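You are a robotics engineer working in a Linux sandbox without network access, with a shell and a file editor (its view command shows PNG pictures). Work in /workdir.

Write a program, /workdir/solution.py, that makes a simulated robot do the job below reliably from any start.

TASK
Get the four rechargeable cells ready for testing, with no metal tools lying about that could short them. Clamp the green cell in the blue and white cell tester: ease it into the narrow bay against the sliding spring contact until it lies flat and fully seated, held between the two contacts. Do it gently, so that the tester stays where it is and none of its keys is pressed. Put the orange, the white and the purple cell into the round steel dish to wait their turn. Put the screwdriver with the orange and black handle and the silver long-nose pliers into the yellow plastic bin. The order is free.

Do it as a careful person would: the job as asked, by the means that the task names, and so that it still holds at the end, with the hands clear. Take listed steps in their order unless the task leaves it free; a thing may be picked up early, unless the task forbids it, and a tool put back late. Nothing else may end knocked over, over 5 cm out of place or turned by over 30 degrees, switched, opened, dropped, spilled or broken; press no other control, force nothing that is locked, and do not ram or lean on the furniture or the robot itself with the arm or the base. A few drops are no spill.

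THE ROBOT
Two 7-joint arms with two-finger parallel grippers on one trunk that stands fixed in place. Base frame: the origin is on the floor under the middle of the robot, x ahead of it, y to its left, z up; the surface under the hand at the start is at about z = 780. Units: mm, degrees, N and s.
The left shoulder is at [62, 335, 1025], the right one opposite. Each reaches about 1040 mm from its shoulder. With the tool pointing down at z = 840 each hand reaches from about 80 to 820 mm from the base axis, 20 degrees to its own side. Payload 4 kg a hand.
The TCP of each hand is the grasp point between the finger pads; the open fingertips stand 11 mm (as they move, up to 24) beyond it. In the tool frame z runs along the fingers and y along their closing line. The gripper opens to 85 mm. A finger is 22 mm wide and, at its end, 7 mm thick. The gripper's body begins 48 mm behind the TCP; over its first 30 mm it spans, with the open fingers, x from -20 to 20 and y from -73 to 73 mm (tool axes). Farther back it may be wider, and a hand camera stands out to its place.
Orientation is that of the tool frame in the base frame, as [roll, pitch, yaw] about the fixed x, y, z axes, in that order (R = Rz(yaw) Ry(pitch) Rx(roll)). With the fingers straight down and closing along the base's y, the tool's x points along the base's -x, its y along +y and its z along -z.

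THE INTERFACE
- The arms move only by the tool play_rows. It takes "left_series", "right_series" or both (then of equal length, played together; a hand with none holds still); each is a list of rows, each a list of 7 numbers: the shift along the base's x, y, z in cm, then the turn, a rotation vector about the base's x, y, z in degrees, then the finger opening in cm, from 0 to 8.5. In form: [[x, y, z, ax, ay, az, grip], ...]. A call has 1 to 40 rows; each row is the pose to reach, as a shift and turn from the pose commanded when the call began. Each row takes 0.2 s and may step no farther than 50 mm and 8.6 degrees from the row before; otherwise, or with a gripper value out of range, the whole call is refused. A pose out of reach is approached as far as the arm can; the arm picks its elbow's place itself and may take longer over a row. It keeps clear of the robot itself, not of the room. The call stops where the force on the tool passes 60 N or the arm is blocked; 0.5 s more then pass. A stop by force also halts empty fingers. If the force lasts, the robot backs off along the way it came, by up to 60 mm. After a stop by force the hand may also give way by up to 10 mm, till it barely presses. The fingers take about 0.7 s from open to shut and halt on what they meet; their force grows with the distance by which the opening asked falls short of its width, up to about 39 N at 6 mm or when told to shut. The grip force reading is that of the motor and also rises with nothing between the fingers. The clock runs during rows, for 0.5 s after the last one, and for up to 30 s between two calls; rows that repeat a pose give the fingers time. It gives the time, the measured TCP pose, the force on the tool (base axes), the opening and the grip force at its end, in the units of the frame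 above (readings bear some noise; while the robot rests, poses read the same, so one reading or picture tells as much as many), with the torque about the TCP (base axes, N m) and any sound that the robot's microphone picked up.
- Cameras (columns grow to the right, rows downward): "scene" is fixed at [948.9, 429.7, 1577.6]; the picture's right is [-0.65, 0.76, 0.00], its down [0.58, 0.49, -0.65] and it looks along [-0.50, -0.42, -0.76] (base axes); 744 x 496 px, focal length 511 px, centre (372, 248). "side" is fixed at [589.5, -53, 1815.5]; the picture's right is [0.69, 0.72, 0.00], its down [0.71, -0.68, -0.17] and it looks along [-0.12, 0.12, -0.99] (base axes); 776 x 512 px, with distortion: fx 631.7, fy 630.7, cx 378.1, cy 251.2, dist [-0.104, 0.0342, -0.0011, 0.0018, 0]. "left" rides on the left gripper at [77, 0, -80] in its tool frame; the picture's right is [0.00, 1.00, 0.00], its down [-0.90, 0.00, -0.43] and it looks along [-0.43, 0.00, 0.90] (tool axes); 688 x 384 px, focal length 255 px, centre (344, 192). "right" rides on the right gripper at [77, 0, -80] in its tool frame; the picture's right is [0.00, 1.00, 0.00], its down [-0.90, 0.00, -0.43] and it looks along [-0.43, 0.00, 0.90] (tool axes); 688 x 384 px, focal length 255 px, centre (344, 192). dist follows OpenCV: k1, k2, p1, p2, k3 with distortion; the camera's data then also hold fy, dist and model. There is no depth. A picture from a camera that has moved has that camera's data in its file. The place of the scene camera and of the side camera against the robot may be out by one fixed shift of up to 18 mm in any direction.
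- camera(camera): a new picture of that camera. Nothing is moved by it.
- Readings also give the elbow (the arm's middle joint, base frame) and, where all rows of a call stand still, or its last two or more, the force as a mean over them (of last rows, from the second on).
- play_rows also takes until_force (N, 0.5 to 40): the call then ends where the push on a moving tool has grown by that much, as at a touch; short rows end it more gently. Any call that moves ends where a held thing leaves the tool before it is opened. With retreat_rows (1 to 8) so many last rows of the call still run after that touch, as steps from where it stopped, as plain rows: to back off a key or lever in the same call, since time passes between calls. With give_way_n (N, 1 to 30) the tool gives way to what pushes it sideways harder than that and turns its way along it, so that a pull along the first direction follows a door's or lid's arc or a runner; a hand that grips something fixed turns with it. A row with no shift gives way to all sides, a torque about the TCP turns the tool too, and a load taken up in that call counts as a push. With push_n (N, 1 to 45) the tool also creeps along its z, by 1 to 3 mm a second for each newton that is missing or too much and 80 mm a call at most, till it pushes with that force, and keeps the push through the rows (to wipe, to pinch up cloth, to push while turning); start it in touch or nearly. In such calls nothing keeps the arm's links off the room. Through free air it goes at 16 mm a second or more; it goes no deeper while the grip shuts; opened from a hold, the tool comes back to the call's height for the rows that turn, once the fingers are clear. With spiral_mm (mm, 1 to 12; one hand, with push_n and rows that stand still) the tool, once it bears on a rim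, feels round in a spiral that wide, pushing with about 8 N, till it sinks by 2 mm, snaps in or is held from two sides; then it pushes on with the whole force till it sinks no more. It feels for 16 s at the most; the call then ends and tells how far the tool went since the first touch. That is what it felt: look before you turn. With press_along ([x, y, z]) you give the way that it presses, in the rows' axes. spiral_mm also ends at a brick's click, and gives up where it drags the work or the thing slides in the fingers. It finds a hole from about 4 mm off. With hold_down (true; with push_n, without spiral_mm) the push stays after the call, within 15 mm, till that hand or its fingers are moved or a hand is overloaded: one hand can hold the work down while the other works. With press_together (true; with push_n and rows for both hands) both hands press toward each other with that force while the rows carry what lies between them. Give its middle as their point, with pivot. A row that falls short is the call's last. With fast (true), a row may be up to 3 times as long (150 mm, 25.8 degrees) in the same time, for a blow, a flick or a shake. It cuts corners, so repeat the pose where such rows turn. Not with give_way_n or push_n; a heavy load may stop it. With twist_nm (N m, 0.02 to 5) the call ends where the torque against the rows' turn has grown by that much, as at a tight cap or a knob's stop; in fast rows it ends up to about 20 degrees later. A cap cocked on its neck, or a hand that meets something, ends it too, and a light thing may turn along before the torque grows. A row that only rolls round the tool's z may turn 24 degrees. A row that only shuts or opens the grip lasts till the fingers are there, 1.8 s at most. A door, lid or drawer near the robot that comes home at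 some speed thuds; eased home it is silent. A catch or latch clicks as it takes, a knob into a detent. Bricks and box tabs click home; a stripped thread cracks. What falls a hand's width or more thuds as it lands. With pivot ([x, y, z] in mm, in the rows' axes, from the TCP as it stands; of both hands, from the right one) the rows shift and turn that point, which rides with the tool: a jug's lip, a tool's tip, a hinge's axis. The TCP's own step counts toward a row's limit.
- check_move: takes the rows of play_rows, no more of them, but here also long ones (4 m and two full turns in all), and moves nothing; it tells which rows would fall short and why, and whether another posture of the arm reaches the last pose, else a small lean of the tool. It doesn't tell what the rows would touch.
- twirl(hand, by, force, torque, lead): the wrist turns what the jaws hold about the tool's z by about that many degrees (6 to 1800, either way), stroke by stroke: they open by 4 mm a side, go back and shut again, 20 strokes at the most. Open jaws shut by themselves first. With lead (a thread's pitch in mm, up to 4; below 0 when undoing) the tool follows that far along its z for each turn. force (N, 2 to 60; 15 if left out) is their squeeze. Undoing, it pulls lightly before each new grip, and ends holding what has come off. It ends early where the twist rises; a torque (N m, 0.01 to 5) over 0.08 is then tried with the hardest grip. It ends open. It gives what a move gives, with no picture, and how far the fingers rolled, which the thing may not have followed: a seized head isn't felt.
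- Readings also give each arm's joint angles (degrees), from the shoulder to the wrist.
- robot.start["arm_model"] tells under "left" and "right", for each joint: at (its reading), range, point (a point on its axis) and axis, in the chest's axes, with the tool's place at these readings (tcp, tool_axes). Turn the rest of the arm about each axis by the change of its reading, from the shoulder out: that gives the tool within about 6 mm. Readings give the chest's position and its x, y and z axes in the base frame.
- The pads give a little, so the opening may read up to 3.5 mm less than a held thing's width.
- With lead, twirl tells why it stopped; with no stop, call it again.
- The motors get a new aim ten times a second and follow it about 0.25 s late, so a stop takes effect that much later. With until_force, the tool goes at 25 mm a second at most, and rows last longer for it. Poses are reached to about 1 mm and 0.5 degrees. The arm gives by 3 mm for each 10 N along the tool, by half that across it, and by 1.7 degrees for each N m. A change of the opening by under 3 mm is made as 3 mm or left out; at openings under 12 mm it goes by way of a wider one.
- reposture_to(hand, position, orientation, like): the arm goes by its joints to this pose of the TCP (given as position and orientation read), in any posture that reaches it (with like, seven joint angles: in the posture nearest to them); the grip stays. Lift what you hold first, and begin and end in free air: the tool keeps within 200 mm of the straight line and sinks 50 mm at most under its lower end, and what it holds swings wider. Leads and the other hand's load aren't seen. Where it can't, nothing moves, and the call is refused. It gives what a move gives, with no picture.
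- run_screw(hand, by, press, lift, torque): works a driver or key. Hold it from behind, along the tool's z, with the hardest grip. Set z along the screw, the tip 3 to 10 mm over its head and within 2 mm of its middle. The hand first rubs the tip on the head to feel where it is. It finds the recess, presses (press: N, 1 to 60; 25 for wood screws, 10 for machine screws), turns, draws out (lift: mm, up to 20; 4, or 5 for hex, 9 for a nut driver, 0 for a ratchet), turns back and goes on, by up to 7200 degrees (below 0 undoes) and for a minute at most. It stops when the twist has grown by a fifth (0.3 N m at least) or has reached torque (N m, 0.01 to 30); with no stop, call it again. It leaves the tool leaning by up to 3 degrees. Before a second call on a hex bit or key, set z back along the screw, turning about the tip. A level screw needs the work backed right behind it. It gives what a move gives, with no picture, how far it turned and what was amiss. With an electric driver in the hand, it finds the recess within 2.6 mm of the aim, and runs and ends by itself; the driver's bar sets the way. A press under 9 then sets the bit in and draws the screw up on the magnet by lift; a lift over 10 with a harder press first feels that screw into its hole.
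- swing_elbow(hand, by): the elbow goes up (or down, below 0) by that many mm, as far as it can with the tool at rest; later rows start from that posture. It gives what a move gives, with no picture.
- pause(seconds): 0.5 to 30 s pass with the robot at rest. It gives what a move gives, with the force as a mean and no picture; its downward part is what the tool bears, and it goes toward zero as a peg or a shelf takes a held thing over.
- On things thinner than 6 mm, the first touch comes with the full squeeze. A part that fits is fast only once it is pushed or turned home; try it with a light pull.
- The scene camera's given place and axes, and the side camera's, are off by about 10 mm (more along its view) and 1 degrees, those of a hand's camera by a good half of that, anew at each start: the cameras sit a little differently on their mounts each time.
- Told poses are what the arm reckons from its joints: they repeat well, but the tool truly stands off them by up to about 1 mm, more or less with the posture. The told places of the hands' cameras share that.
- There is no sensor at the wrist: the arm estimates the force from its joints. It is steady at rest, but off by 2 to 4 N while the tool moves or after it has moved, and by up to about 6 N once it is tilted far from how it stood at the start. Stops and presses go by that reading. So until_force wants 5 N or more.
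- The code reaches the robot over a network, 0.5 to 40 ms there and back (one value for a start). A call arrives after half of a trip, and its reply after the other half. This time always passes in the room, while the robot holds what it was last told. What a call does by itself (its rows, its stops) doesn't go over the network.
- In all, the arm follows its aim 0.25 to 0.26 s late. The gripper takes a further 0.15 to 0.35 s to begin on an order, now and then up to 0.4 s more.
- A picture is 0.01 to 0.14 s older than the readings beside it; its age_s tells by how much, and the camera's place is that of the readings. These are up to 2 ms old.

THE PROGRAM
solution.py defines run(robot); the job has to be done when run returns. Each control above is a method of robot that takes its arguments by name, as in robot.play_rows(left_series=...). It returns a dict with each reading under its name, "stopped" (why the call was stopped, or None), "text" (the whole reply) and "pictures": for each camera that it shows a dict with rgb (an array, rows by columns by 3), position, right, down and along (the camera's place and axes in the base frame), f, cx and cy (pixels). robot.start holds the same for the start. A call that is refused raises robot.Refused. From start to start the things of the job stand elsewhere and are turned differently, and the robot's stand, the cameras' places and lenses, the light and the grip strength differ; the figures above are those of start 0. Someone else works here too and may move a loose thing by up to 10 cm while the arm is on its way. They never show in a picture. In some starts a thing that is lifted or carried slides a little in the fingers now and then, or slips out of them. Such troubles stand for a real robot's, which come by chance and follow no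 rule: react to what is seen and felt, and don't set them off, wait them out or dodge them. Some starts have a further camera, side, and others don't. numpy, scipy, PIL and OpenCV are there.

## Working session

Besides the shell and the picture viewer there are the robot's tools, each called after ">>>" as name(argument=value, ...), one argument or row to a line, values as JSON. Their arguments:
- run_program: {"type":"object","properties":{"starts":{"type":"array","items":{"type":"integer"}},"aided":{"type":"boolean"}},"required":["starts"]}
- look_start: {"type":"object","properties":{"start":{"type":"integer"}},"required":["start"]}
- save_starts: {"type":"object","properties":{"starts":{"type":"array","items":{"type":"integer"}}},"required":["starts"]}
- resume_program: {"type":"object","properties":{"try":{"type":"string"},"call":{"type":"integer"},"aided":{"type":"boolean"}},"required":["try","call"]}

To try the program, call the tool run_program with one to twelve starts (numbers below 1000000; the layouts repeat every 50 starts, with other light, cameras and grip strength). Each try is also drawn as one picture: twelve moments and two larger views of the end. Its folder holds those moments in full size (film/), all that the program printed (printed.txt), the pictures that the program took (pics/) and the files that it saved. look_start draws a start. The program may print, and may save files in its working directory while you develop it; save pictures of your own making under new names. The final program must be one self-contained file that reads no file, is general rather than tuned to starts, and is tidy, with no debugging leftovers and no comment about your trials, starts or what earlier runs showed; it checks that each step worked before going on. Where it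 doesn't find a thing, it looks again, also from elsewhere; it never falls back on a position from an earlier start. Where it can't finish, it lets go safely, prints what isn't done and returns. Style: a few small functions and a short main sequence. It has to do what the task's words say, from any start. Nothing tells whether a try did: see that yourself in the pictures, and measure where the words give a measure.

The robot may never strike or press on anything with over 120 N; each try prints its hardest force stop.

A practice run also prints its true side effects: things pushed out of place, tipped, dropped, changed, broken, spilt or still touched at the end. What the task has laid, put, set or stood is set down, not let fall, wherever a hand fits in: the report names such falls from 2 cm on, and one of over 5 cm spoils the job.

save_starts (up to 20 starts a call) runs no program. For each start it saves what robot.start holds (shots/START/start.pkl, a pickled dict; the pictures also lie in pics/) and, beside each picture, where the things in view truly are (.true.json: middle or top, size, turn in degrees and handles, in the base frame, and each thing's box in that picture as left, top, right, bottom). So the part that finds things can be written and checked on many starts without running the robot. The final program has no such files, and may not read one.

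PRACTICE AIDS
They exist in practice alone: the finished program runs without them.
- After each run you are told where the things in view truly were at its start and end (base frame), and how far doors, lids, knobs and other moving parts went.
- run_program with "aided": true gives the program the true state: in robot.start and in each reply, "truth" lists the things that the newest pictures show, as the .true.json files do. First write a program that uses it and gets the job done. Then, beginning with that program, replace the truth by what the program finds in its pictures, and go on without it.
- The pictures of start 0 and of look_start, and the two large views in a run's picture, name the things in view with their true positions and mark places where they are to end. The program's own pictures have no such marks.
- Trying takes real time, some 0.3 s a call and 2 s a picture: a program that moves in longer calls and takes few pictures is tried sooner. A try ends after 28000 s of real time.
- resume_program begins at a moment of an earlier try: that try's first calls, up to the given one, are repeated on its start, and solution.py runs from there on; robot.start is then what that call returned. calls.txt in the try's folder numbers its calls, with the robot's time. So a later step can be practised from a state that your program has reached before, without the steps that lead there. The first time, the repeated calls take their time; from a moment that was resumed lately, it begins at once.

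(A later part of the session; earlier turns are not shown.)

```bash
cd /workdir; cat src/a_head.py src/b_things.py src/d_arm.py
```

```text
"""Clamp the green cell in the tester, lay the other cells in the dish and the tools in the bin.

Things are found in the hand cameras' pictures by fitting their outlines. Poses are 4 x 4
matrices in the base frame; lengths are in mm and angles in degrees.
"""
from collections import namedtuple
from dataclasses import dataclass
from itertools import cycle, product

import cv2
import numpy as np
from scipy.optimize import least_squares
from scipy.spatial.transform import Rotation

BENCH = 780.0      # height of the bench top
TRAVEL = 990.0     # at this height the hand and its load clear everything on the bench
UPPER_ARM, FOREARM, HAND = 420.8, 314.4, 310.0
REACH = 724.0      # greatest distance from shoulder to wrist
FOLDED = 310.0     # least such distance
TOUCH = 9.0        # force in N that ends a guarded move
SPREAD = 16.0      # by this much the fingers open wider than what they grip
PIXEL = 2.0        # mm to a pixel of a plan view
RULED_OUT = 100    # cost of a pose that the hand cannot take
ATTEMPTS = 8
LOOKOUTS = {'left': [(390, 150), (720, 110)], 'right': [(370, -70), (630, -80)]}
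GLANCES = [(400, -20), (380, 0), (300, 60), (330, -60)]    # the camera's height and turn over a lookout


class Trouble(Exception):
    """A step did not work."""


# ---------------------------------------------------------------- geometry

def frame(x=0.0, y=0.0, z=0.0, yaw=0.0, pitch=0.0, roll=0.0):
    """The pose with this shift and turn; a stack of poses if given arrays."""
    values = np.stack(np.broadcast_arrays(x, y, z, roll, pitch, yaw), -1).astype(float)
    pose = np.zeros(values.shape[:-1] + (4, 4))
    pose[..., :3, :3] = Rotation.from_euler('xyz', values[..., 3:], degrees=True).as_matrix()
    pose[..., :3, 3] = values[..., :3]
    pose[..., 3, 3] = 1
    return pose


DOWN = frame(pitch=180)
inverse = np.linalg.inv


def carry(pose, points):
    """Points of a pose's own frame in the frame outside it."""
    return np.asarray(points, float) @ np.swapaxes(pose[..., :3, :3], -1, -2) + pose[..., None, :3, 3]


def unit(vectors):
    return vectors / np.linalg.norm(vectors, axis=-1, keepdims=True)


def heading(pose):
    return np.degrees(np.arctan2(pose[..., 1, 0], pose[..., 0, 0]))


def apart(a, b):
    """Distance between two poses, seen from above."""
    return np.hypot(a[..., 0, 3] - b[..., 0, 3], a[..., 1, 3] - b[..., 1, 3])


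def drift(a, b):
    """How far a thing has moved or turned between two poses; a change of height counts fivefold."""
    ends = [(-20, 0, 0), (20, 0, 0)]
    return np.linalg.norm((carry(a, ends) - carry(b, ends)) * (1, 1, 5), axis=1).max()


def grid(*axes):
    """All combinations of the values on the axes, as one array for each axis."""
    return np.array(list(product(*axes)), float).T


def beads(rods):
    """Balls (x, y, z, radius) strung along rods (start, end, radius)."""
    return np.vstack([np.linspace((*a, r), (*b, r), 2 + int(np.linalg.norm(np.subtract(a, b)) / r))
                      for a, b, r in rods])


def fingertip(gap):
    """How far the fingertips stand beyond the TCP."""
    return np.sqrt(57.5 ** 2 - (gap / 2 - 5.5) ** 2) - 33


def hand_balls(gap):
    """The gripper and its camera as balls in the tool frame."""
    y, z = gap / 2, fingertip(gap)
    crank = np.arccos((y - 5.5) / 57.5) - 0.99
    link = [(y + 8, z - 42), (y + 25.5, z - 51), (30.6 + 31.7 * np.cos(crank), 31.7 * np.sin(crank) - 84), (30, -84)]
    rods = [((x, y + 3.5, z - 3.5), (x, y + 3.5, z - 12), 3.5) for x in (-7.5, 0, 7.5)]
    rods += [((x, y + 6.5, z - 13), (x, y + 8, z - 42), 6.5) for x in (-5, 5)]
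    rods += [((x, y + 8, z - 44), (x, 13, -78), 7) for x in (-13, 13)]
    rods += [((x, *a), (x, *b), 6.8) for a, b in zip(link, link[1:]) for x in (-7, 7)]
    rods += [((0, 15, -85), (0, 15, -110), 24), ((0, 0, -140), (0, 0, -300), 40),
             ((82, 5, -100), (40, 5, -135), 18), ((-44, 5, -98), (-44, 5, -120), 15),
             ((60, 0, -165), (60, 25, -165), 24)]
    half = beads(rods)
    return np.vstack([half, half * [1, -1, 1, 1]])


def clearance(poses, balls, things):
    """For each pose, the room between its balls and the things, also on the way down to it."""
    points = carry(poses, balls[:, :3])
    room = np.full(len(poses), 99.0)
    for thing in things:
        for a, b, radius, top in thing.shape.walls:
            start, end = carry(thing.pose, [(*a, top), (*b, top)])
            along, offset = (end - start)[:2], points[..., :2] - start[:2]
            share = np.clip(offset @ along / (along @ along), 0, 1)
            beside = np.linalg.norm(offset - share[..., None] * along, axis=-1) - radius
            over = np.maximum(points[..., 2] - start[2], 0)
            distance = np.where(over > 0, np.hypot(np.maximum(beside, 0), over), beside)
            room = np.minimum(room, (distance - balls[:, 3]).min(-1))
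    return room


# ---------------------------------------------------------------- the things

Edge = namedtuple('Edge', 'points normals colour facing round weight')


@dataclass
class Shape:
    """A thing's build, in a frame that lies on its support with x along the thing."""
    edges: list              # what the cameras see of it
    walls: list              # what is in the hand's way: (start, end, radius, height)
    axis: float              # height of its middle line, or of a container's rim
    least: float             # the least match that counts as finding it
    body: np.ndarray = None  # balls that stand for it while it is carried
    grips: list = None       # where to grip it: (x, y, yaw, width)
    makeshifts: list = ()    # poorer grips, for when it lies in a cramped place
    bite: float = 0          # how far the fingertips go past its middle line
    round: bool = False
    symmetry: float = 360    # turned by this much, it looks the same
    floor: float = 0         # height of a container's floor
    room: tuple = None       # half length and breadth of that floor
    curb: float = 0          # height of the side walls of a bay too narrow for the fingers


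def edge(corners, height, colour, facing=0, round=False):
    """A line with the colour on its left.

    With facing 1 it shows only from its right side, with -1 only from its left. A round edge is
    the flank of a body turned about the x axis.
    """
    corners = np.column_stack([corners, np.broadcast_to(height, len(corners))])
    run = np.r_[0, np.cumsum(np.linalg.norm(np.diff(corners, axis=0), axis=1))]
    stations = np.linspace(0, run[-1], int(np.clip(run[-1] / 4, 4, 40)) + 1)
    line = np.column_stack([np.interp(stations, run, column) for column in corners.T])
    normals = np.cross(np.diff(line, axis=0), (0, 0, 1))
    return Edge((line[1:] + line[:-1]) / 2, unit(normals), colour, facing, round, 0.5 if facing else 1)


def both_sides(corners, *rest, **more):
    """An edge and its mirror image across the x axis."""
    return [edge(corners, *rest, **more), edge([(x, -y) for x, y in corners[::-1]], *rest, **more)]


def ring(radius, start=0, end=360):
    angles = np.radians(np.linspace(start, end, 17))
    return radius * np.column_stack([np.cos(angles), np.sin(angles)])


def cell_shape(colour, grips):
    """An end that faces the camera shows the top of its metal contact, the other that of the sleeve."""
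    edges = both_sides([(22, 7), (-22, 7)], 7, colour, round=True)
    for side, (arc, facing) in product((1, -1), [(ring(4.2, 65, 115), 1), (ring(6, 45, 135), -1)]):
        edges.append(edge([(24.4 * side, -y * side) for y in arc[:, 0]], 7 + arc[:, 1], colour, facing))
    return Shape(edges, [((-20, 0), (20, 0), 7, 14)], 7, 0.72, beads([((-19, 0, 7), (19, 0, 7), 7)]),
                 grips=[(x, 0, 0, 14) for x in grips], makeshifts=[(0, 0, 90, 50)], bite=4, round=True, symmetry=180)


def screwdriver_shape():
    edges = both_sides([(28, 13.4), (8, 16.4), (-26, 15.4)], 15, 'dark', round=True)
    edges += both_sides([(55, 12.4), (37, 12.4)], 15, 'orange', round=True)
    edges += both_sides([(150, 2.6), (66, 2.6)], 15, 'steel', round=True)
    edges += [edge([(33.5, 8), (33.5, -8)], 26, 'orange'), edge([(-29, -9), (-29, 9)], 28, 'orange'),
              edge([(-45, 7), (-46, 0), (-45, -7)], 21, 'orange')]
    rods = [(-31, 20, 16), (30, 47, 13), (62, 155, 3.5)]
    return Shape(edges, [((a, 0), (b, 0), r, 15 + r) for a, b, r in rods], 15, 0.64,
                 beads([((a, 0, 15), (b, 0, 15), r) for a, b, r in rods]),
                 grips=[(0, 0, 0, 32), (10, 0, 0, 32)], makeshifts=[(x, 0, 0, 6) for x in (75, 105, 135)],
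                 bite=10, round=True)


def pliers_shape(opening):
    """The frame lies under the pivot, with x toward the nose."""
    def swung(points):
        return carry(frame(yaw=-opening / 2), [(x, y, 0) for x, y in points])[:, :2].tolist()

    jaw = [(x, -y) for x, y in swung([(44, -1), (13, -6.8), (1, -8.3), (-8, -9)])]
    outer = swung([(-15, 9.5), (-27, 12.8), (-41, 19), (-51, 24), (-64, 28.7), (-77, 31), (-92, 30), (-106, 26)])
    inner = swung([(-105, 22.5), (-92, 25.5), (-78, 26), (-65, 22.7), (-48, 15), (-31, 6.8)])
    edges = [edge for line in (jaw, outer, inner) for edge in both_sides(line, 3.5, 'steel')]
    spine = [(42, 0), (0, 0), (-20, 0)] + swung([(-50, 19), (-77, 28), (-106, 24)])
    walls = [((a[0], a[1] * side), (b[0], b[1] * side), radius, 7)
             for a, b, radius in zip(spine, spine[1:], (4, 9, 6, 4, 3)) for side in (1, -1)]
    handle = zip(swung([(-57, 22.6), (-76, 28)]), (22, 8))
    grips = [(x, y * side, -side * (slope + opening / 2), 7) for (x, y), slope in handle for side in (1, -1)]
    return Shape(edges, walls, 3.5, 0.6, beads([((*a, 3.5), (*b, 3.5), r) for a, b, r, _ in walls]),
                 grips=[(-3, 0, 0, 17)] + grips, bite=4.2)


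def bin_shape():
    """The low front is at -x."""
    rim = [[(110, 75), (-110, 75)], [(-117, 73.5), (-117, 69.5)], [(117.4, 0), (117.4, 68)]]
    foot = [[(105, 71.7), (-105, 71.7)], [(114.3, 0), (114.3, 65)], [(-114.3, 65), (-114.3, 0)]]
    edges = [edge for line in rim for edge in both_sides(line, 124.5, 'yellow', facing=-1)]
    edges += [edge for line in foot for edge in both_sides(line, 2.3, 'yellow', facing=1)]
    edges += both_sides([(-116.3, 55), (-116.3, 0)], 69, 'yellow', facing=-1)
    walls = [((-116, 73.5 * side), (116, 73.5 * side), 1.5, 125) for side in (1, -1)]
    walls += [((-114, 72 * side), (-114, 64 * side), 3, 125) for side in (1, -1)]
    walls += [((111.5, -70), (111.5, 70), 6, 125), ((-114, -70), (-114, 70), 3, 70)]
    return Shape(edges, walls, 125, 0.75, floor=3.5, room=(112, 70))


def dish_shape():
    edges = [edge(ring(73.5, start, start + 90), 42, 'rim') for start in range(0, 360, 90)]
    rim = ring(71)
    return Shape(edges, [(a, b, 4, 42) for a, b in zip(rim, rim[1:])], 42, 0.54,
                 round=True, symmetry=1, floor=14, room=(60, 60))


def tester_shape():
    """The frame lies under the middle of the bay, with x from the spring to the fixed contact."""
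    face = [[(104, 22.5), (-22, 22.5)], [(-22, -44.4), (104, -44.4)],
            [(114.4, -32), (114.4, 12)], [(-34.8, -15), (-34.8, -33)]]
    screen = [[(70.8, -33), (70.8, 17)], [(73, 19.1), (102, 19.1)],
              [(104.3, 17), (104.3, -33)], [(102, -35.3), (73, -35.3)]]
    edges = [edge(line, 18.5, 'pale') for line in face + screen]
    for height, facing in ((18.5, -1), (23, 1)):
        edges += both_sides([(-22, 12.4), (24, 12.4)], height, 'pale', facing)
    return Shape(edges, [((-26, y), (109, y), 12, 25) for y in np.linspace(-35, 15.5, 5)], 18, 0.72,
                 floor=18, room=(30, 12), curb=23)


class Thing:
    def __init__(self, name, *shapes, home=None):
        self.name, self.shapes, self.home = name, shapes, home
        self.shape, self.pose, self.done = shapes[0], None, False
        self.clamps = self.shape.curb > 0
        self.origin = None    # a place on the bench that it has left free
        self.tried = []       # tool poses at which it was to be taken or set down

    def outline(self):
        return carry(self.pose, np.vstack([line.points for line in self.shape.edges]))

    def can_hold(self, thing):
        return thing.home is self if self.clamps else bool(self.shape.room and thing.home)

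    def encloses(self, pose):
        place = (inverse(self.pose) @ pose)[:2, 3] / self.shape.room
        return np.linalg.norm(place, 2 if self.shape.round else np.inf) < 1


# ---------------------------------------------------------------- the arms

class Arm:
    def __init__(self, robot, side):
        self.robot, self.side = robot, side
        self.sign = 1 if side == 'left' else -1
        self.shoulder = frame(62, 335 * self.sign, 1025)
        self.mount = frame(77, 0, -80, yaw=90, roll=-25.4)
        self.other, self.parked, self.calibrated = None, False, False
        self.load = self.grasp = None
        self.glances = cycle(GLANCES)
        self.read(robot.start)
        self.aim, self.grip = self.pose, 85.0

    def read(self, reply):
        self.pose = frame(*reply[self.side + '_position'], *reply[self.side + '_orientation'][::-1])
        self.gap, self.twist = reply[self.side + '_finger_gap'], reply[self.side + '_joint angles'][6]

    def follow(self, reply, goal):
        """Take in the reply to a move; tell whether the hand got to its goal."""
        self.read(reply)
        arrived = not reply['stopped'] and 'out of reach' not in reply['text']
        self.aim = goal if arrived else self.pose
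        return arrived

    def wrist(self, pose):
        """The wrist's place as seen from the shoulder."""
        return pose[..., :3, 3] - HAND * pose[..., :3, 2] - self.shoulder[:3, 3]

    def posture(self, pose):
        """The shoulder's turn and the wrist's bend and twist in the elbow-up posture for a pose."""
        x, y, z = np.moveaxis(self.wrist(pose), -1, 0)
        stretch, bearing = np.sqrt(x ** 2 + y ** 2 + z ** 2), np.arctan2(y, x)
        sag = np.clip((FOREARM ** 2 + stretch ** 2 - UPPER_ARM ** 2) / (2 * FOREARM * stretch), -1, 1)
        slope = np.arcsin(z / stretch) - np.arccos(sag)
        forearm = np.cos(slope) * np.cos(bearing), np.cos(slope) * np.sin(bearing), np.sin(slope)
        x, y, z = np.einsum('i...,...ij->j...', forearm, pose[..., :3, :3])
        return np.degrees([-self.sign * bearing, np.arccos(z), -self.sign * np.arctan2(y, x)])

    def reaches(self, poses):
        stretch = np.linalg.norm(self.wrist(poses), axis=-1)
        return (FOLDED < stretch) & (stretch < REACH) & (self.posture(poses)[1] < 110)

    def strain(self, poses):
        """A cost for poses that twist the wrist near its end, or cannot be reached straight from above."""
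        twist = abs(self.posture(poses)[2])
        fits = self.reaches(poses) & (twist < 160) & (self.posture(frame(z=50) @ poses)[1] < 110)
        return RULED_OUT * ~fits + np.maximum(twist - 120, 0) / 15

    def above(self, pose, rise=None):
        """The pose raised, by default to the travel height, and drawn in to stay in reach."""
        raised = frame(z=max(TRAVEL - pose[2, 3], 0) if rise is None else rise) @ pose
        options = frame(*-np.outer(unit(self.wrist(raised)[:2]), range(200))) @ raised
        return options[self.reaches(options).argmax()]

    def move(self, goal, grip=None, step=40.0, settle=0, **guard):
        """Go straight to a pose; tell whether the hand got there."""
        self.grip = self.grip if grip is None else min(grip, 85.0)
        shift = goal[:3, 3] - self.aim[:3, 3]
        turn = Rotation.from_matrix(goal[:3, :3] @ self.aim[:3, :3].T).as_rotvec(degrees=True)
        count = min(1 + int(max(np.linalg.norm(shift) / step, np.linalg.norm(turn) / 7)), 36)
        shares = [k / count for k in range(1, count + 1)] + [1] * settle
        rows = [np.r_[shift * s / 10, turn * s, self.grip / 10].tolist() for s in shares]
        return self.follow(self.robot.play_rows(**{self.side + '_series': rows}, **guard), goal)

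    def set_grip(self, grip):
        self.move(self.aim, grip, settle=3)

    def lower(self, goal, slack=15):
        """Go down gently. A touch ends the move, and means trouble if it leaves more than the slack to go."""
        self.move(goal, step=10, until_force=TOUCH)
        self.check_hold()
        if np.linalg.norm(self.pose[:3, 3] - goal[:3, 3]) > slack:
            raise Trouble('the hand met something')

    def rise(self):
        if self.aim[2, 3] < TRAVEL - 100:
            self.move(self.above(self.aim, 30), step=15)
        if self.aim[2, 3] < TRAVEL - 10:
            self.move(self.above(self.aim))

    def swing(self, goal):
        """Rise, then go through free air to a pose: by the joints, or else straight with the wrist untwisted."""
        self.rise()
        shoulder, bend, twist = self.posture(goal).tolist()
        try:
            reply = self.robot.reposture_to(
                hand=self.side, position=goal[:3, 3].tolist(),
                orientation=Rotation.from_matrix(goal[:3, :3]).as_euler('xyz', degrees=True).tolist(),
                like=[shoulder, 30, 0, 80, 0, bend, min(max(twist, -155), 155)])
            arrived = self.follow(reply, goal)
        except self.robot.Refused:
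            untwisted = self.aim @ frame(yaw=-self.sign * self.twist), goal @ frame(yaw=-self.sign * twist)
            arrived = all(self.move(pose) for pose in (*untwisted, goal))
        self.check_hold()
        if not arrived:
            raise Trouble('the move was cut short')

    def park(self):
        if not self.parked:
            self.swing(frame(250, 450 * self.sign, 1150, yaw=180 + 30 * self.sign) @ DOWN)
            self.parked = True

    def travel(self, goal):
        self.other.park()
        self.parked = False
        self.swing(self.above(goal))
        if goal[2, 3] < TRAVEL - 5:
            self.lower(goal)

    def look(self):
        """A view from where the hand is, which also shows how a load sits in the fingers."""
        view = View(self.robot.camera(camera=self.side)['pictures'][self.side], self)
        if self.load:
            self.grasp = self.grasp._replace(tool=gauge(view, self.load.shape, self.grasp.tool))
            view.hide(inverse(self.grasp.tool @ self.mount), self.load.shape.body)
        return view

    def overlook(self, x, y, height, turn=0):
        """A view from straight above a place on the bench."""
        outward = np.degrees(np.arctan2(y - self.shoulder[1, 3], x - self.shoulder[0, 3]))
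        tool = frame(yaw=outward + 180 + turn, pitch=15) @ DOWN
        camera = (tool @ self.mount)[:3, 3]
        self.travel(self.above(frame(*[x, y, BENCH + height] - camera) @ tool, 0))
        return self.look()

    def scan(self):
        """Views over this arm's side of the bench, from other angles each time."""
        height, turn = next(self.glances)
        return [self.overlook(x, y, height, turn) for x, y in LOOKOUTS[self.side]]

    def release(self):
        self.set_grip(max(self.gap, self.grasp.width) + SPREAD / 2)
        self.load = None

    def check_hold(self):
        if self.load and self.gap < self.grasp.width - 3:
            self.set_grip(0)
        if self.load and self.gap < 1.5:
            self.release()
            raise Trouble('it has slipped from the fingers')
```

```bash
cd /workdir; cat src/e_plan.py src/f_job.py
```

```text
# ---------------------------------------------------------------- planning

Grasp = namedtuple('Grasp', 'merit tool width makeshift')    # tool: the tool's pose in the thing's frame
Placing = namedtuple('Placing', 'merit thing tool')    # poses in the frame of the thing's home


def lowest(poses, gaps):
    """Height of the hand's lowest point as the fingers go through these gaps."""
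    balls = np.vstack([hand_balls(gap) for gap in gaps])
    return (carry(poses, balls[:, :3])[..., 2] - balls[:, 3]).min(-1)


def lean(tool):
    """How far a grip leans round the axis of a round thing."""
    return np.degrees(np.arcsin(tool[2, 1])) * np.sign(tool[1, 1])


def neighbours(thing, things, around, radius):
    return [other for other in things
            if other is not thing and other.pose is not None and apart(other.pose, around) < radius]


def repeats(tools, thing):
    """How often a tool pose like each of these has been tried with a thing."""
    return sum((apart(tools, tried) < 15) & (abs(tools - tried)[:, :3, :3].max((1, 2)) < 0.15) for tried in thing.tried)


def leeway(arm, tools, things):
    """The room that the hand and its load have at these tool poses."""
    around = neighbours(arm.load, things, tools[0], 400)
    return np.minimum(clearance(tools, hand_balls(arm.gap), around),
                      clearance(tools @ inverse(arm.grasp.tool), arm.load.shape.body, around))


def plan_grasp(arm, thing, things):
    """The best grip: deep, upright, in reach, in sight, clear of the other things and unlike those that failed."""
    shape, options = thing.shape, []
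    sight = beads([((0, 0, 10), arm.mount[:3, 3] - (0, 0, 50), 5)])
    around = neighbours(thing, things, thing.pose, 400)
    floor = carry(thing.pose, shape.body[:, :3])[:, 2].min() - max(shape.axis - 1.2, shape.bite)
    for other in around:
        if other.clamps and other.encloses(thing.pose):
            around, floor = [each for each in around if each is not other], BENCH + other.shape.curb + 2
    leans = np.array([0, 3, 5, 7, 9, 12, 15, 20, 25, 32, 40])
    leans = np.union1d(leans, -leans)
    flip, pitch, roll = grid((0, 180), leans, leans[abs(leans) < 30])
    for grip in [*shape.grips, *shape.makeshifts]:
        (x, y, yaw, width), makeshift = grip, grip in shape.makeshifts
        along = np.where(flip == shape.symmetry, -x, x)    # like ends are gripped alike
        tools = thing.pose @ frame(along, y, shape.axis, yaw + flip, pitch, roll) @ DOWN
        tools = tools @ frame(z=shape.bite - fingertip(width))
        lost = np.maximum(floor - lowest(tools, (width, width + SPREAD)), 0) / -tools[:, 2, 2]
        tools = tools @ frame(z=-lost)
        room = clearance(tools, hand_balls(width + SPREAD), around)
        hidden = clearance(tools, sight, around) < 0
        merit = (np.minimum(room, 8) + 2 * np.minimum(room - 2, 0) - RULED_OUT * (room < -2) - 15 * hidden
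                 - 10 * (lost / shape.bite) ** 2 - np.hypot(x, y) / 20 - 12 * makeshift
                 - abs(pitch) / 12 - abs(roll) * (0.1 if shape.round and yaw == 0 else width / 30)
                 - arm.strain(tools) - 2 * repeats(tools, thing))
        options.append(Grasp(merit.max(), inverse(thing.pose) @ tools[merit.argmax()], width, makeshift))
    return max(options, key=lambda grasp: grasp.merit)


def plan_placing(arm, thing, grasp, things):
    """The best place in the thing's home: clear of the walls, and beside what lies there."""
    shape, home = thing.shape, thing.home
    contents = [other for other in neighbours(thing, things, home.pose, 115) if other.home is home]
    taller = [other for other in neighbours(thing, things, home.pose, 300) if other.shape.axis > home.shape.axis]
    length, breadth = np.multiply(home.shape.room, 0.7)
    x, y, yaw = grid(np.linspace(-length, length, 21), np.linspace(-breadth, breadth, 17), range(0, 360, 10))
    places = home.pose @ frame(x, y, home.shape.floor, yaw)
    places = places[clearance(places, shape.body[::2], [home]) > 5]
    places = places[::1 + len(places) // 700]
    outward = apart(places @ frame(*shape.body[:, :3].mean(0)), home.pose)
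    worth = np.minimum(clearance(places, shape.body, contents), 8) / 4 + outward / 30

    index, roll = grid(range(len(places)), np.arange(-18, 19, 6) - lean(grasp.tool) if shape.round else [0])
    places, worth = places[index.astype(int)], worth[index.astype(int)]
    tools = places @ frame(z=shape.axis, roll=roll) @ frame(z=-shape.axis) @ grasp.tool
    gap = grasp.width + SPREAD / 2
    hand = hand_balls(gap)
    room = np.min([clearance(tools, hand, [home]), clearance(tools, hand, taller) - 10,
                   clearance(places, shape.body, [home])], 0)
    drop = np.maximum(places[:, 2, 3] + 0.5 - lowest(tools, (grasp.width, gap)), 0)
    merit = (np.minimum(room, 8) + np.minimum(clearance(tools, hand, contents), 8) / 4 + worth
             - drop - 3 * abs(tools[:, 2, 1]) - arm.strain(tools) - 2 * repeats(tools, thing))
    best = merit.argmax()
    return Placing(merit[best], *inverse(home.pose) @ [places[best], frame(z=drop[best] + 0.5) @ tools[best]])



# ---------------------------------------------------------------- the job

def survey(arms, wanted, things):
    """Look over the bench for those of the wanted things that are lost, anew from other sides."""
    for _ in GLANCES:
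        lost = [thing for thing in wanted if thing.pose is None]
        if lost:
            views = [view for arm in arms for view in arm.scan()]
            for thing in lost:
                if spot(thing, views, things) and thing.origin is None:
                    thing.origin = thing.pose


def rummage(arm, thing, things):
    """Look closely at the dish and the bin for a thing that is lost, or that seems to cut through a rim."""
    containers = [other for other in things if other.shape.room and not other.clamps and other.pose is not None]
    for container in containers[::-1]:
        if thing.pose is None or clearance(thing.pose[None], thing.shape.body, [container]) < -3:
            x, y = container.pose[:2, 3]
            views = [arm.overlook(x + dx, y + dy, container.shape.axis + 230, turn)
                     for dx, dy, turn in ((50, 0, -45), (-50, 0, -45), (0, 40, 45), (0, -60, 45))]
            spot_askew(thing, views, container)


def calibrate(arm, thing):
    """Find the hand camera's true place by looking at one thing from all sides."""
    for _ in range(ATTEMPTS):
        views = arm.scan()
        if spot(thing, views, []):
            x, y, _ = thing.outline().mean(0)
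            views += [arm.overlook(x, y, thing.shape.axis + rise, turn)
                      for turn, rise in ((-135, 190), (-45, 290), (45, 190), (135, 290))]
            if fit_mount(arm, thing, views) > thing.shape.least:
                return
        thing.pose = None
    raise Trouble(f'the {thing.name} cannot be found')


def confirm(arm, thing, things):
    """Look whether a thing, its neighbours and the load are still where they were; give its match."""
    grasp, view = arm.grasp, arm.look()
    before = {other: other.pose for other in neighbours(arm.load, things, thing.pose, 220)}
    matches = {other: spot(other, [view], things) for other in before}
    if not matches[thing]:
        thing.pose = None
        raise Trouble(f'lost sight of the {thing.name}')
    for other, pose in before.items():
        if drift(other.pose, pose) > 10 and not other.done:
            raise Trouble(f'the {other.name} moved')
    if arm.load and apart(arm.grasp.tool, grasp.tool) > 4:
        raise Trouble('it has slid in the fingers')
    return matches[thing]


def lift(arm, things):
    """Lift the load and, as far as the way is clear, draw it in from the bench's near and left edges."""
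    middle = np.mean([thing.pose[:2, 3] for thing in things if thing.pose is not None], 0)
    shift = np.clip(middle - arm.aim[:2, 3], (0, -120), (80, 0))
    way = np.array([arm.above(frame(*shift * share) @ arm.aim, 45 + 25 * share) for share in np.linspace(0, 1, 6)])
    free = leeway(arm, way[1:], things) > 6
    arm.move(way[0], step=15)
    arm.move(way[np.cumprod(free).sum()], step=25)
    arm.rise()
    arm.check_hold()
    arm.look()


def pick_up(arms, thing, things):
    """Take a thing with the arm that is best placed for it, and give that arm."""
    options = []
    for arm in arms:
        grasp = plan_grasp(arm, thing, things)
        if not thing.home.clamps:
            options.append((grasp.merit + plan_placing(arm, thing, grasp, things).merit, arm, grasp))
        elif arm.side == 'right':
            options.append((grasp.merit, arm, grasp))
    _, arm, grasp = max(options, key=lambda option: option[0])
    if grasp.merit < -RULED_OUT / 2:
        thing.pose = None
        raise Trouble('there is no room to grip it')
    thing.tried.append(thing.pose @ grasp.tool)
    arm.travel(arm.above(thing.pose @ grasp.tool))
    arm.set_grip(grasp.width + SPREAD)
    match = confirm(arm, thing, things)
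    arm.lower(arm.above(thing.pose @ grasp.tool, 50))
    if max(match, confirm(arm, thing, things)) < thing.shape.least:
        thing.pose = None
        raise Trouble('it does not look right from near by')
    arm.move(arm.above(thing.pose @ grasp.tool, 40))
    arm.lower(thing.pose @ grasp.tool, slack=3)
    if thing.pose[2, 3] < BENCH + 1 and not grasp.makeshift:
        thing.origin = thing.pose
    arm.load, arm.grasp = thing, grasp
    arm.set_grip(0)
    if not max(grasp.width - 6, 1.5) < arm.gap < grasp.width + 5:
        arm.release()
        raise Trouble('the fingers did not take it')
    lift(arm, things)
    return arm


def approach(arm, target, rise, things):
    """Carry the load to a little above a tool pose, given in its home's frame.

    The bin and the dish are entered from the open bench, so that nothing is carried over the other.
    """
    home = arm.load.home
    beside = arm.above(frame(y=-170) @ home.pose @ target)
    if not home.clamps and not home.encloses(arm.aim) and arm.strain(beside) < RULED_OUT:
        arm.travel(beside)
    arm.travel(arm.above(home.pose @ target))
    confirm(arm, home, things)
    arm.lower(arm.above(home.pose @ target, rise))
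    confirm(arm, home, things)


def put_away(arm, thing, things):
    """Set the load down in the dish or the bin, and see that it lies there."""
    home = thing.home
    placing = plan_placing(arm, thing, arm.grasp, things)
    thing.tried.append(home.pose @ placing.tool)
    approach(arm, placing.tool, home.shape.axis + 8, things)
    arm.lower(home.pose @ placing.tool)
    arm.release()
    thing.pose = home.pose @ placing.thing
    arm.rise()
    arm.set_grip(85)
    check_home(thing, [arm.look()], things)


def check_home(thing, views, things):
    """See whether a thing lies in its home, where the others may partly cover it."""
    if not spot(thing, views, things):
        for view, other in product(views, neighbours(thing, things, thing.home.pose, 115)):
            if other.home is thing.home:
                view.hide(view.local(other.pose), other.shape.body)
        if not spot(thing, views, things):
            thing.pose = None
    thing.done = thing.pose is not None and thing.home.encloses(thing.pose)


def seat(arm, cell, things):
    """Set the cell's front against the fixed contact, lower its tail along the spring, press it flat.

    The cell is held near its tail, so that the spring cannot lever it round in the fingers.
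    """
    tester = cell.home

    def target(along, height, tilt):
        """The tool's pose that puts the cell's middle so in the bay, with the fingers clear of its walls."""
        tool, width = arm.grasp.tool, arm.grasp.width
        pose = (frame(along, 0, tester.shape.floor + height, pitch=tilt)
                @ frame(yaw=0 if tool[0, 0] > 0 else 180, roll=-lean(tool)) @ frame(z=-cell.shape.axis) @ tool)
        return frame(z=max(tester.shape.curb + 0.8 - lowest(pose, [width]), 0)) @ pose

    if arm.grasp.makeshift or cell.pose[2, 3] > BENCH + 1:
        put_back(arm, things)
        raise Trouble('it needs a truer grip, taken from the bench')
    approach(arm, target(-2, 14, 13), 40, things)
    arm.move(tester.pose @ target(-2, 40, 13))
    try:
        arm.lower(tester.pose @ target(-2, 14, 13), slack=3)
    except Trouble:
        put_back(arm, things)
        raise
    for station in (2, 14, 13), (2.5, 10.5, 8), (3, 9.4, 2):
        arm.move(tester.pose @ target(*station), step=0.8)
    if arm.pose[2, 3] > arm.aim[2, 3] + 2:    # the tail still rides on the spring
        arm.move(arm.above(arm.aim, -3), step=0.8)
    arm.move(tester.pose @ target(0.5, 9.4, 2), step=0.8)
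    arm.move(arm.above(arm.aim, 1.2))    # fingers that bear on the walls would drag the tester as they open
    arm.release()
    cell.pose = tester.pose @ frame(z=tester.shape.floor)
    arm.move(arm.above(arm.aim, 25), step=10)
    press(arm, cell)
    check_seat(arm, cell, things)


def press(arm, cell):
    """Press lightly on the cell's back with shut fingers, first toward its front, then toward its tail."""
    tester = cell.home
    height = tester.shape.floor + 2 * cell.shape.axis + fingertip(0)
    arm.set_grip(0)
    for along in (7, -7):
        top = tester.pose @ frame(along, 0, height, yaw=180) @ DOWN
        arm.move(arm.above(top, 12))
        arm.move(arm.above(top, -3), step=3, settle=2)
        arm.move(arm.above(top, 12), step=8)
    arm.rise()
    arm.set_grip(85)


def check_seat(arm, cell, things):
    """See from both sides whether the cell lies flat on the floor of the bay."""
    tester, views = cell.home, []
    for yaw in (90, 270):
        arm.travel(tester.pose @ frame(z=75, yaw=yaw, pitch=-10) @ DOWN)
        views.append(arm.look())
    spot(tester, views, things)
    axis = frame(z=cell.shape.axis)
    seated = tester.pose @ frame(z=tester.shape.floor) @ axis
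    off, match = fit(views, cell.shape, lambda values, view: view.local(seated @ frame(*values) @ inverse(axis)),
                     (5, 5, 5, 5, 5), (7, 4, 2, 1))
    flat = (abs(off) < (4, 3, 2.5, 5, 4)).all()
    if match > cell.shape.least * (0.7 if flat else 1):
        cell.pose, cell.done = seated @ frame(*off) @ inverse(axis), flat
    elif not spot(cell, views, things):
        cell.pose = None


def put_back(arm, things):
    """Set any load down at the place that it left free on the bench, turned so that the hand has room."""
    thing, turns = arm.load, np.arange(-180, 180, 30)
    if thing:
        tools = thing.origin @ frame(yaw=turns) @ arm.grasp.tool
        cost = abs(turns) / 10 + 2 * repeats(tools, thing) + arm.strain(tools)
        tool = tools[np.argmin(cost + RULED_OUT * (leeway(arm, tools, things) < 3))]
        thing.tried.append(tool)
        arm.travel(arm.above(tool))
        arm.lower(tool)
        arm.release()
        thing.pose = tool @ inverse(arm.grasp.tool)
        arm.rise()


def bring_home(arms, thing, things):
    """One attempt to bring a thing from where it lies, or from the hand that holds it, to its home."""
    home = thing.home
    arm = next((arm for arm in arms if arm.load), None)
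    sunk = thing.pose[2, 3] < BENCH + home.shape.axis / 2
    if arm is None and not home.clamps and home.encloses(thing.pose) and sunk:
        thing.done = True
    else:
        deliver = seat if home.clamps else put_away
        deliver(arm or pick_up(arms, thing, things), thing, things)


def transfer(arms, thing, things):
    """Bring a thing to its home, trying again after any trouble."""
    for _ in range(ATTEMPTS):
        try:
            survey(arms, (thing.home, thing), things)
            if not any(arm.load for arm in arms):
                rummage(arms[0], thing, things)
            if thing.pose is None or thing.home.pose is None:
                break
            bring_home(arms, thing, things)
        except Trouble as trouble:
            print(f'{thing.name}: {trouble}')
        if thing.done:
            break
    for arm in arms:
        if arm.load:
            stand_clear(arm, things)


def recheck(arm, home, things):
    """Look into a container from above to see that all its things are still there."""
    if home.pose is not None:
        views = [arm.overlook(*home.outline().mean(0)[:2], home.shape.axis + 190, turn) for turn in (-45, 45)]
        spot(home, views, things)
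        for thing in things:
            if thing.home is home and thing.done:
                check_home(thing, views, things)


def stand_clear(arm, things):
    """Set down whatever the hand still holds, and take the arm out of the way."""
    for _ in range(ATTEMPTS):
        try:
            put_back(arm, things)
            arm.park()
            return
        except Trouble as trouble:
            print(f'{arm.side} arm: {trouble}')


def run(robot):
    left, right = arms = Arm(robot, 'left'), Arm(robot, 'right')
    left.other, right.other = right, left
    tub, dish, tester = Thing('bin', bin_shape()), Thing('dish', dish_shape()), Thing('tester', tester_shape())
    job = [Thing('pliers', *map(pliers_shape, range(0, 30, 7)), home=tub),
           Thing('screwdriver', screwdriver_shape(), home=tub),
           *[Thing(f'{colour} cell', cell_shape(colour, grips=(0, -12, 12)), home=dish)
             for colour in ('white', 'purple', 'orange')],
           Thing('green cell', cell_shape('green', grips=(10,)), home=tester)]
    things = [tub, dish, tester] + job[::-1]
    try:
        calibrate(left, tub)
        calibrate(right, tester)
        survey(arms, things, things)
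        for _ in range(2):
            left_over = [thing for thing in job if not thing.done]
            for thing in left_over:
                transfer(arms, thing, things)
            for home in (tub, dish) if left_over else ():
                recheck(left, home, things)
    except (Trouble, robot.Refused) as trouble:
        print(f'Stopped: {trouble}')
    for arm in arms:
        stand_clear(arm, things)
    for thing in job:
        if not thing.done:
            print(f'Not done: the {thing.name} could not be seen to lie in the {thing.home.name}.')
```

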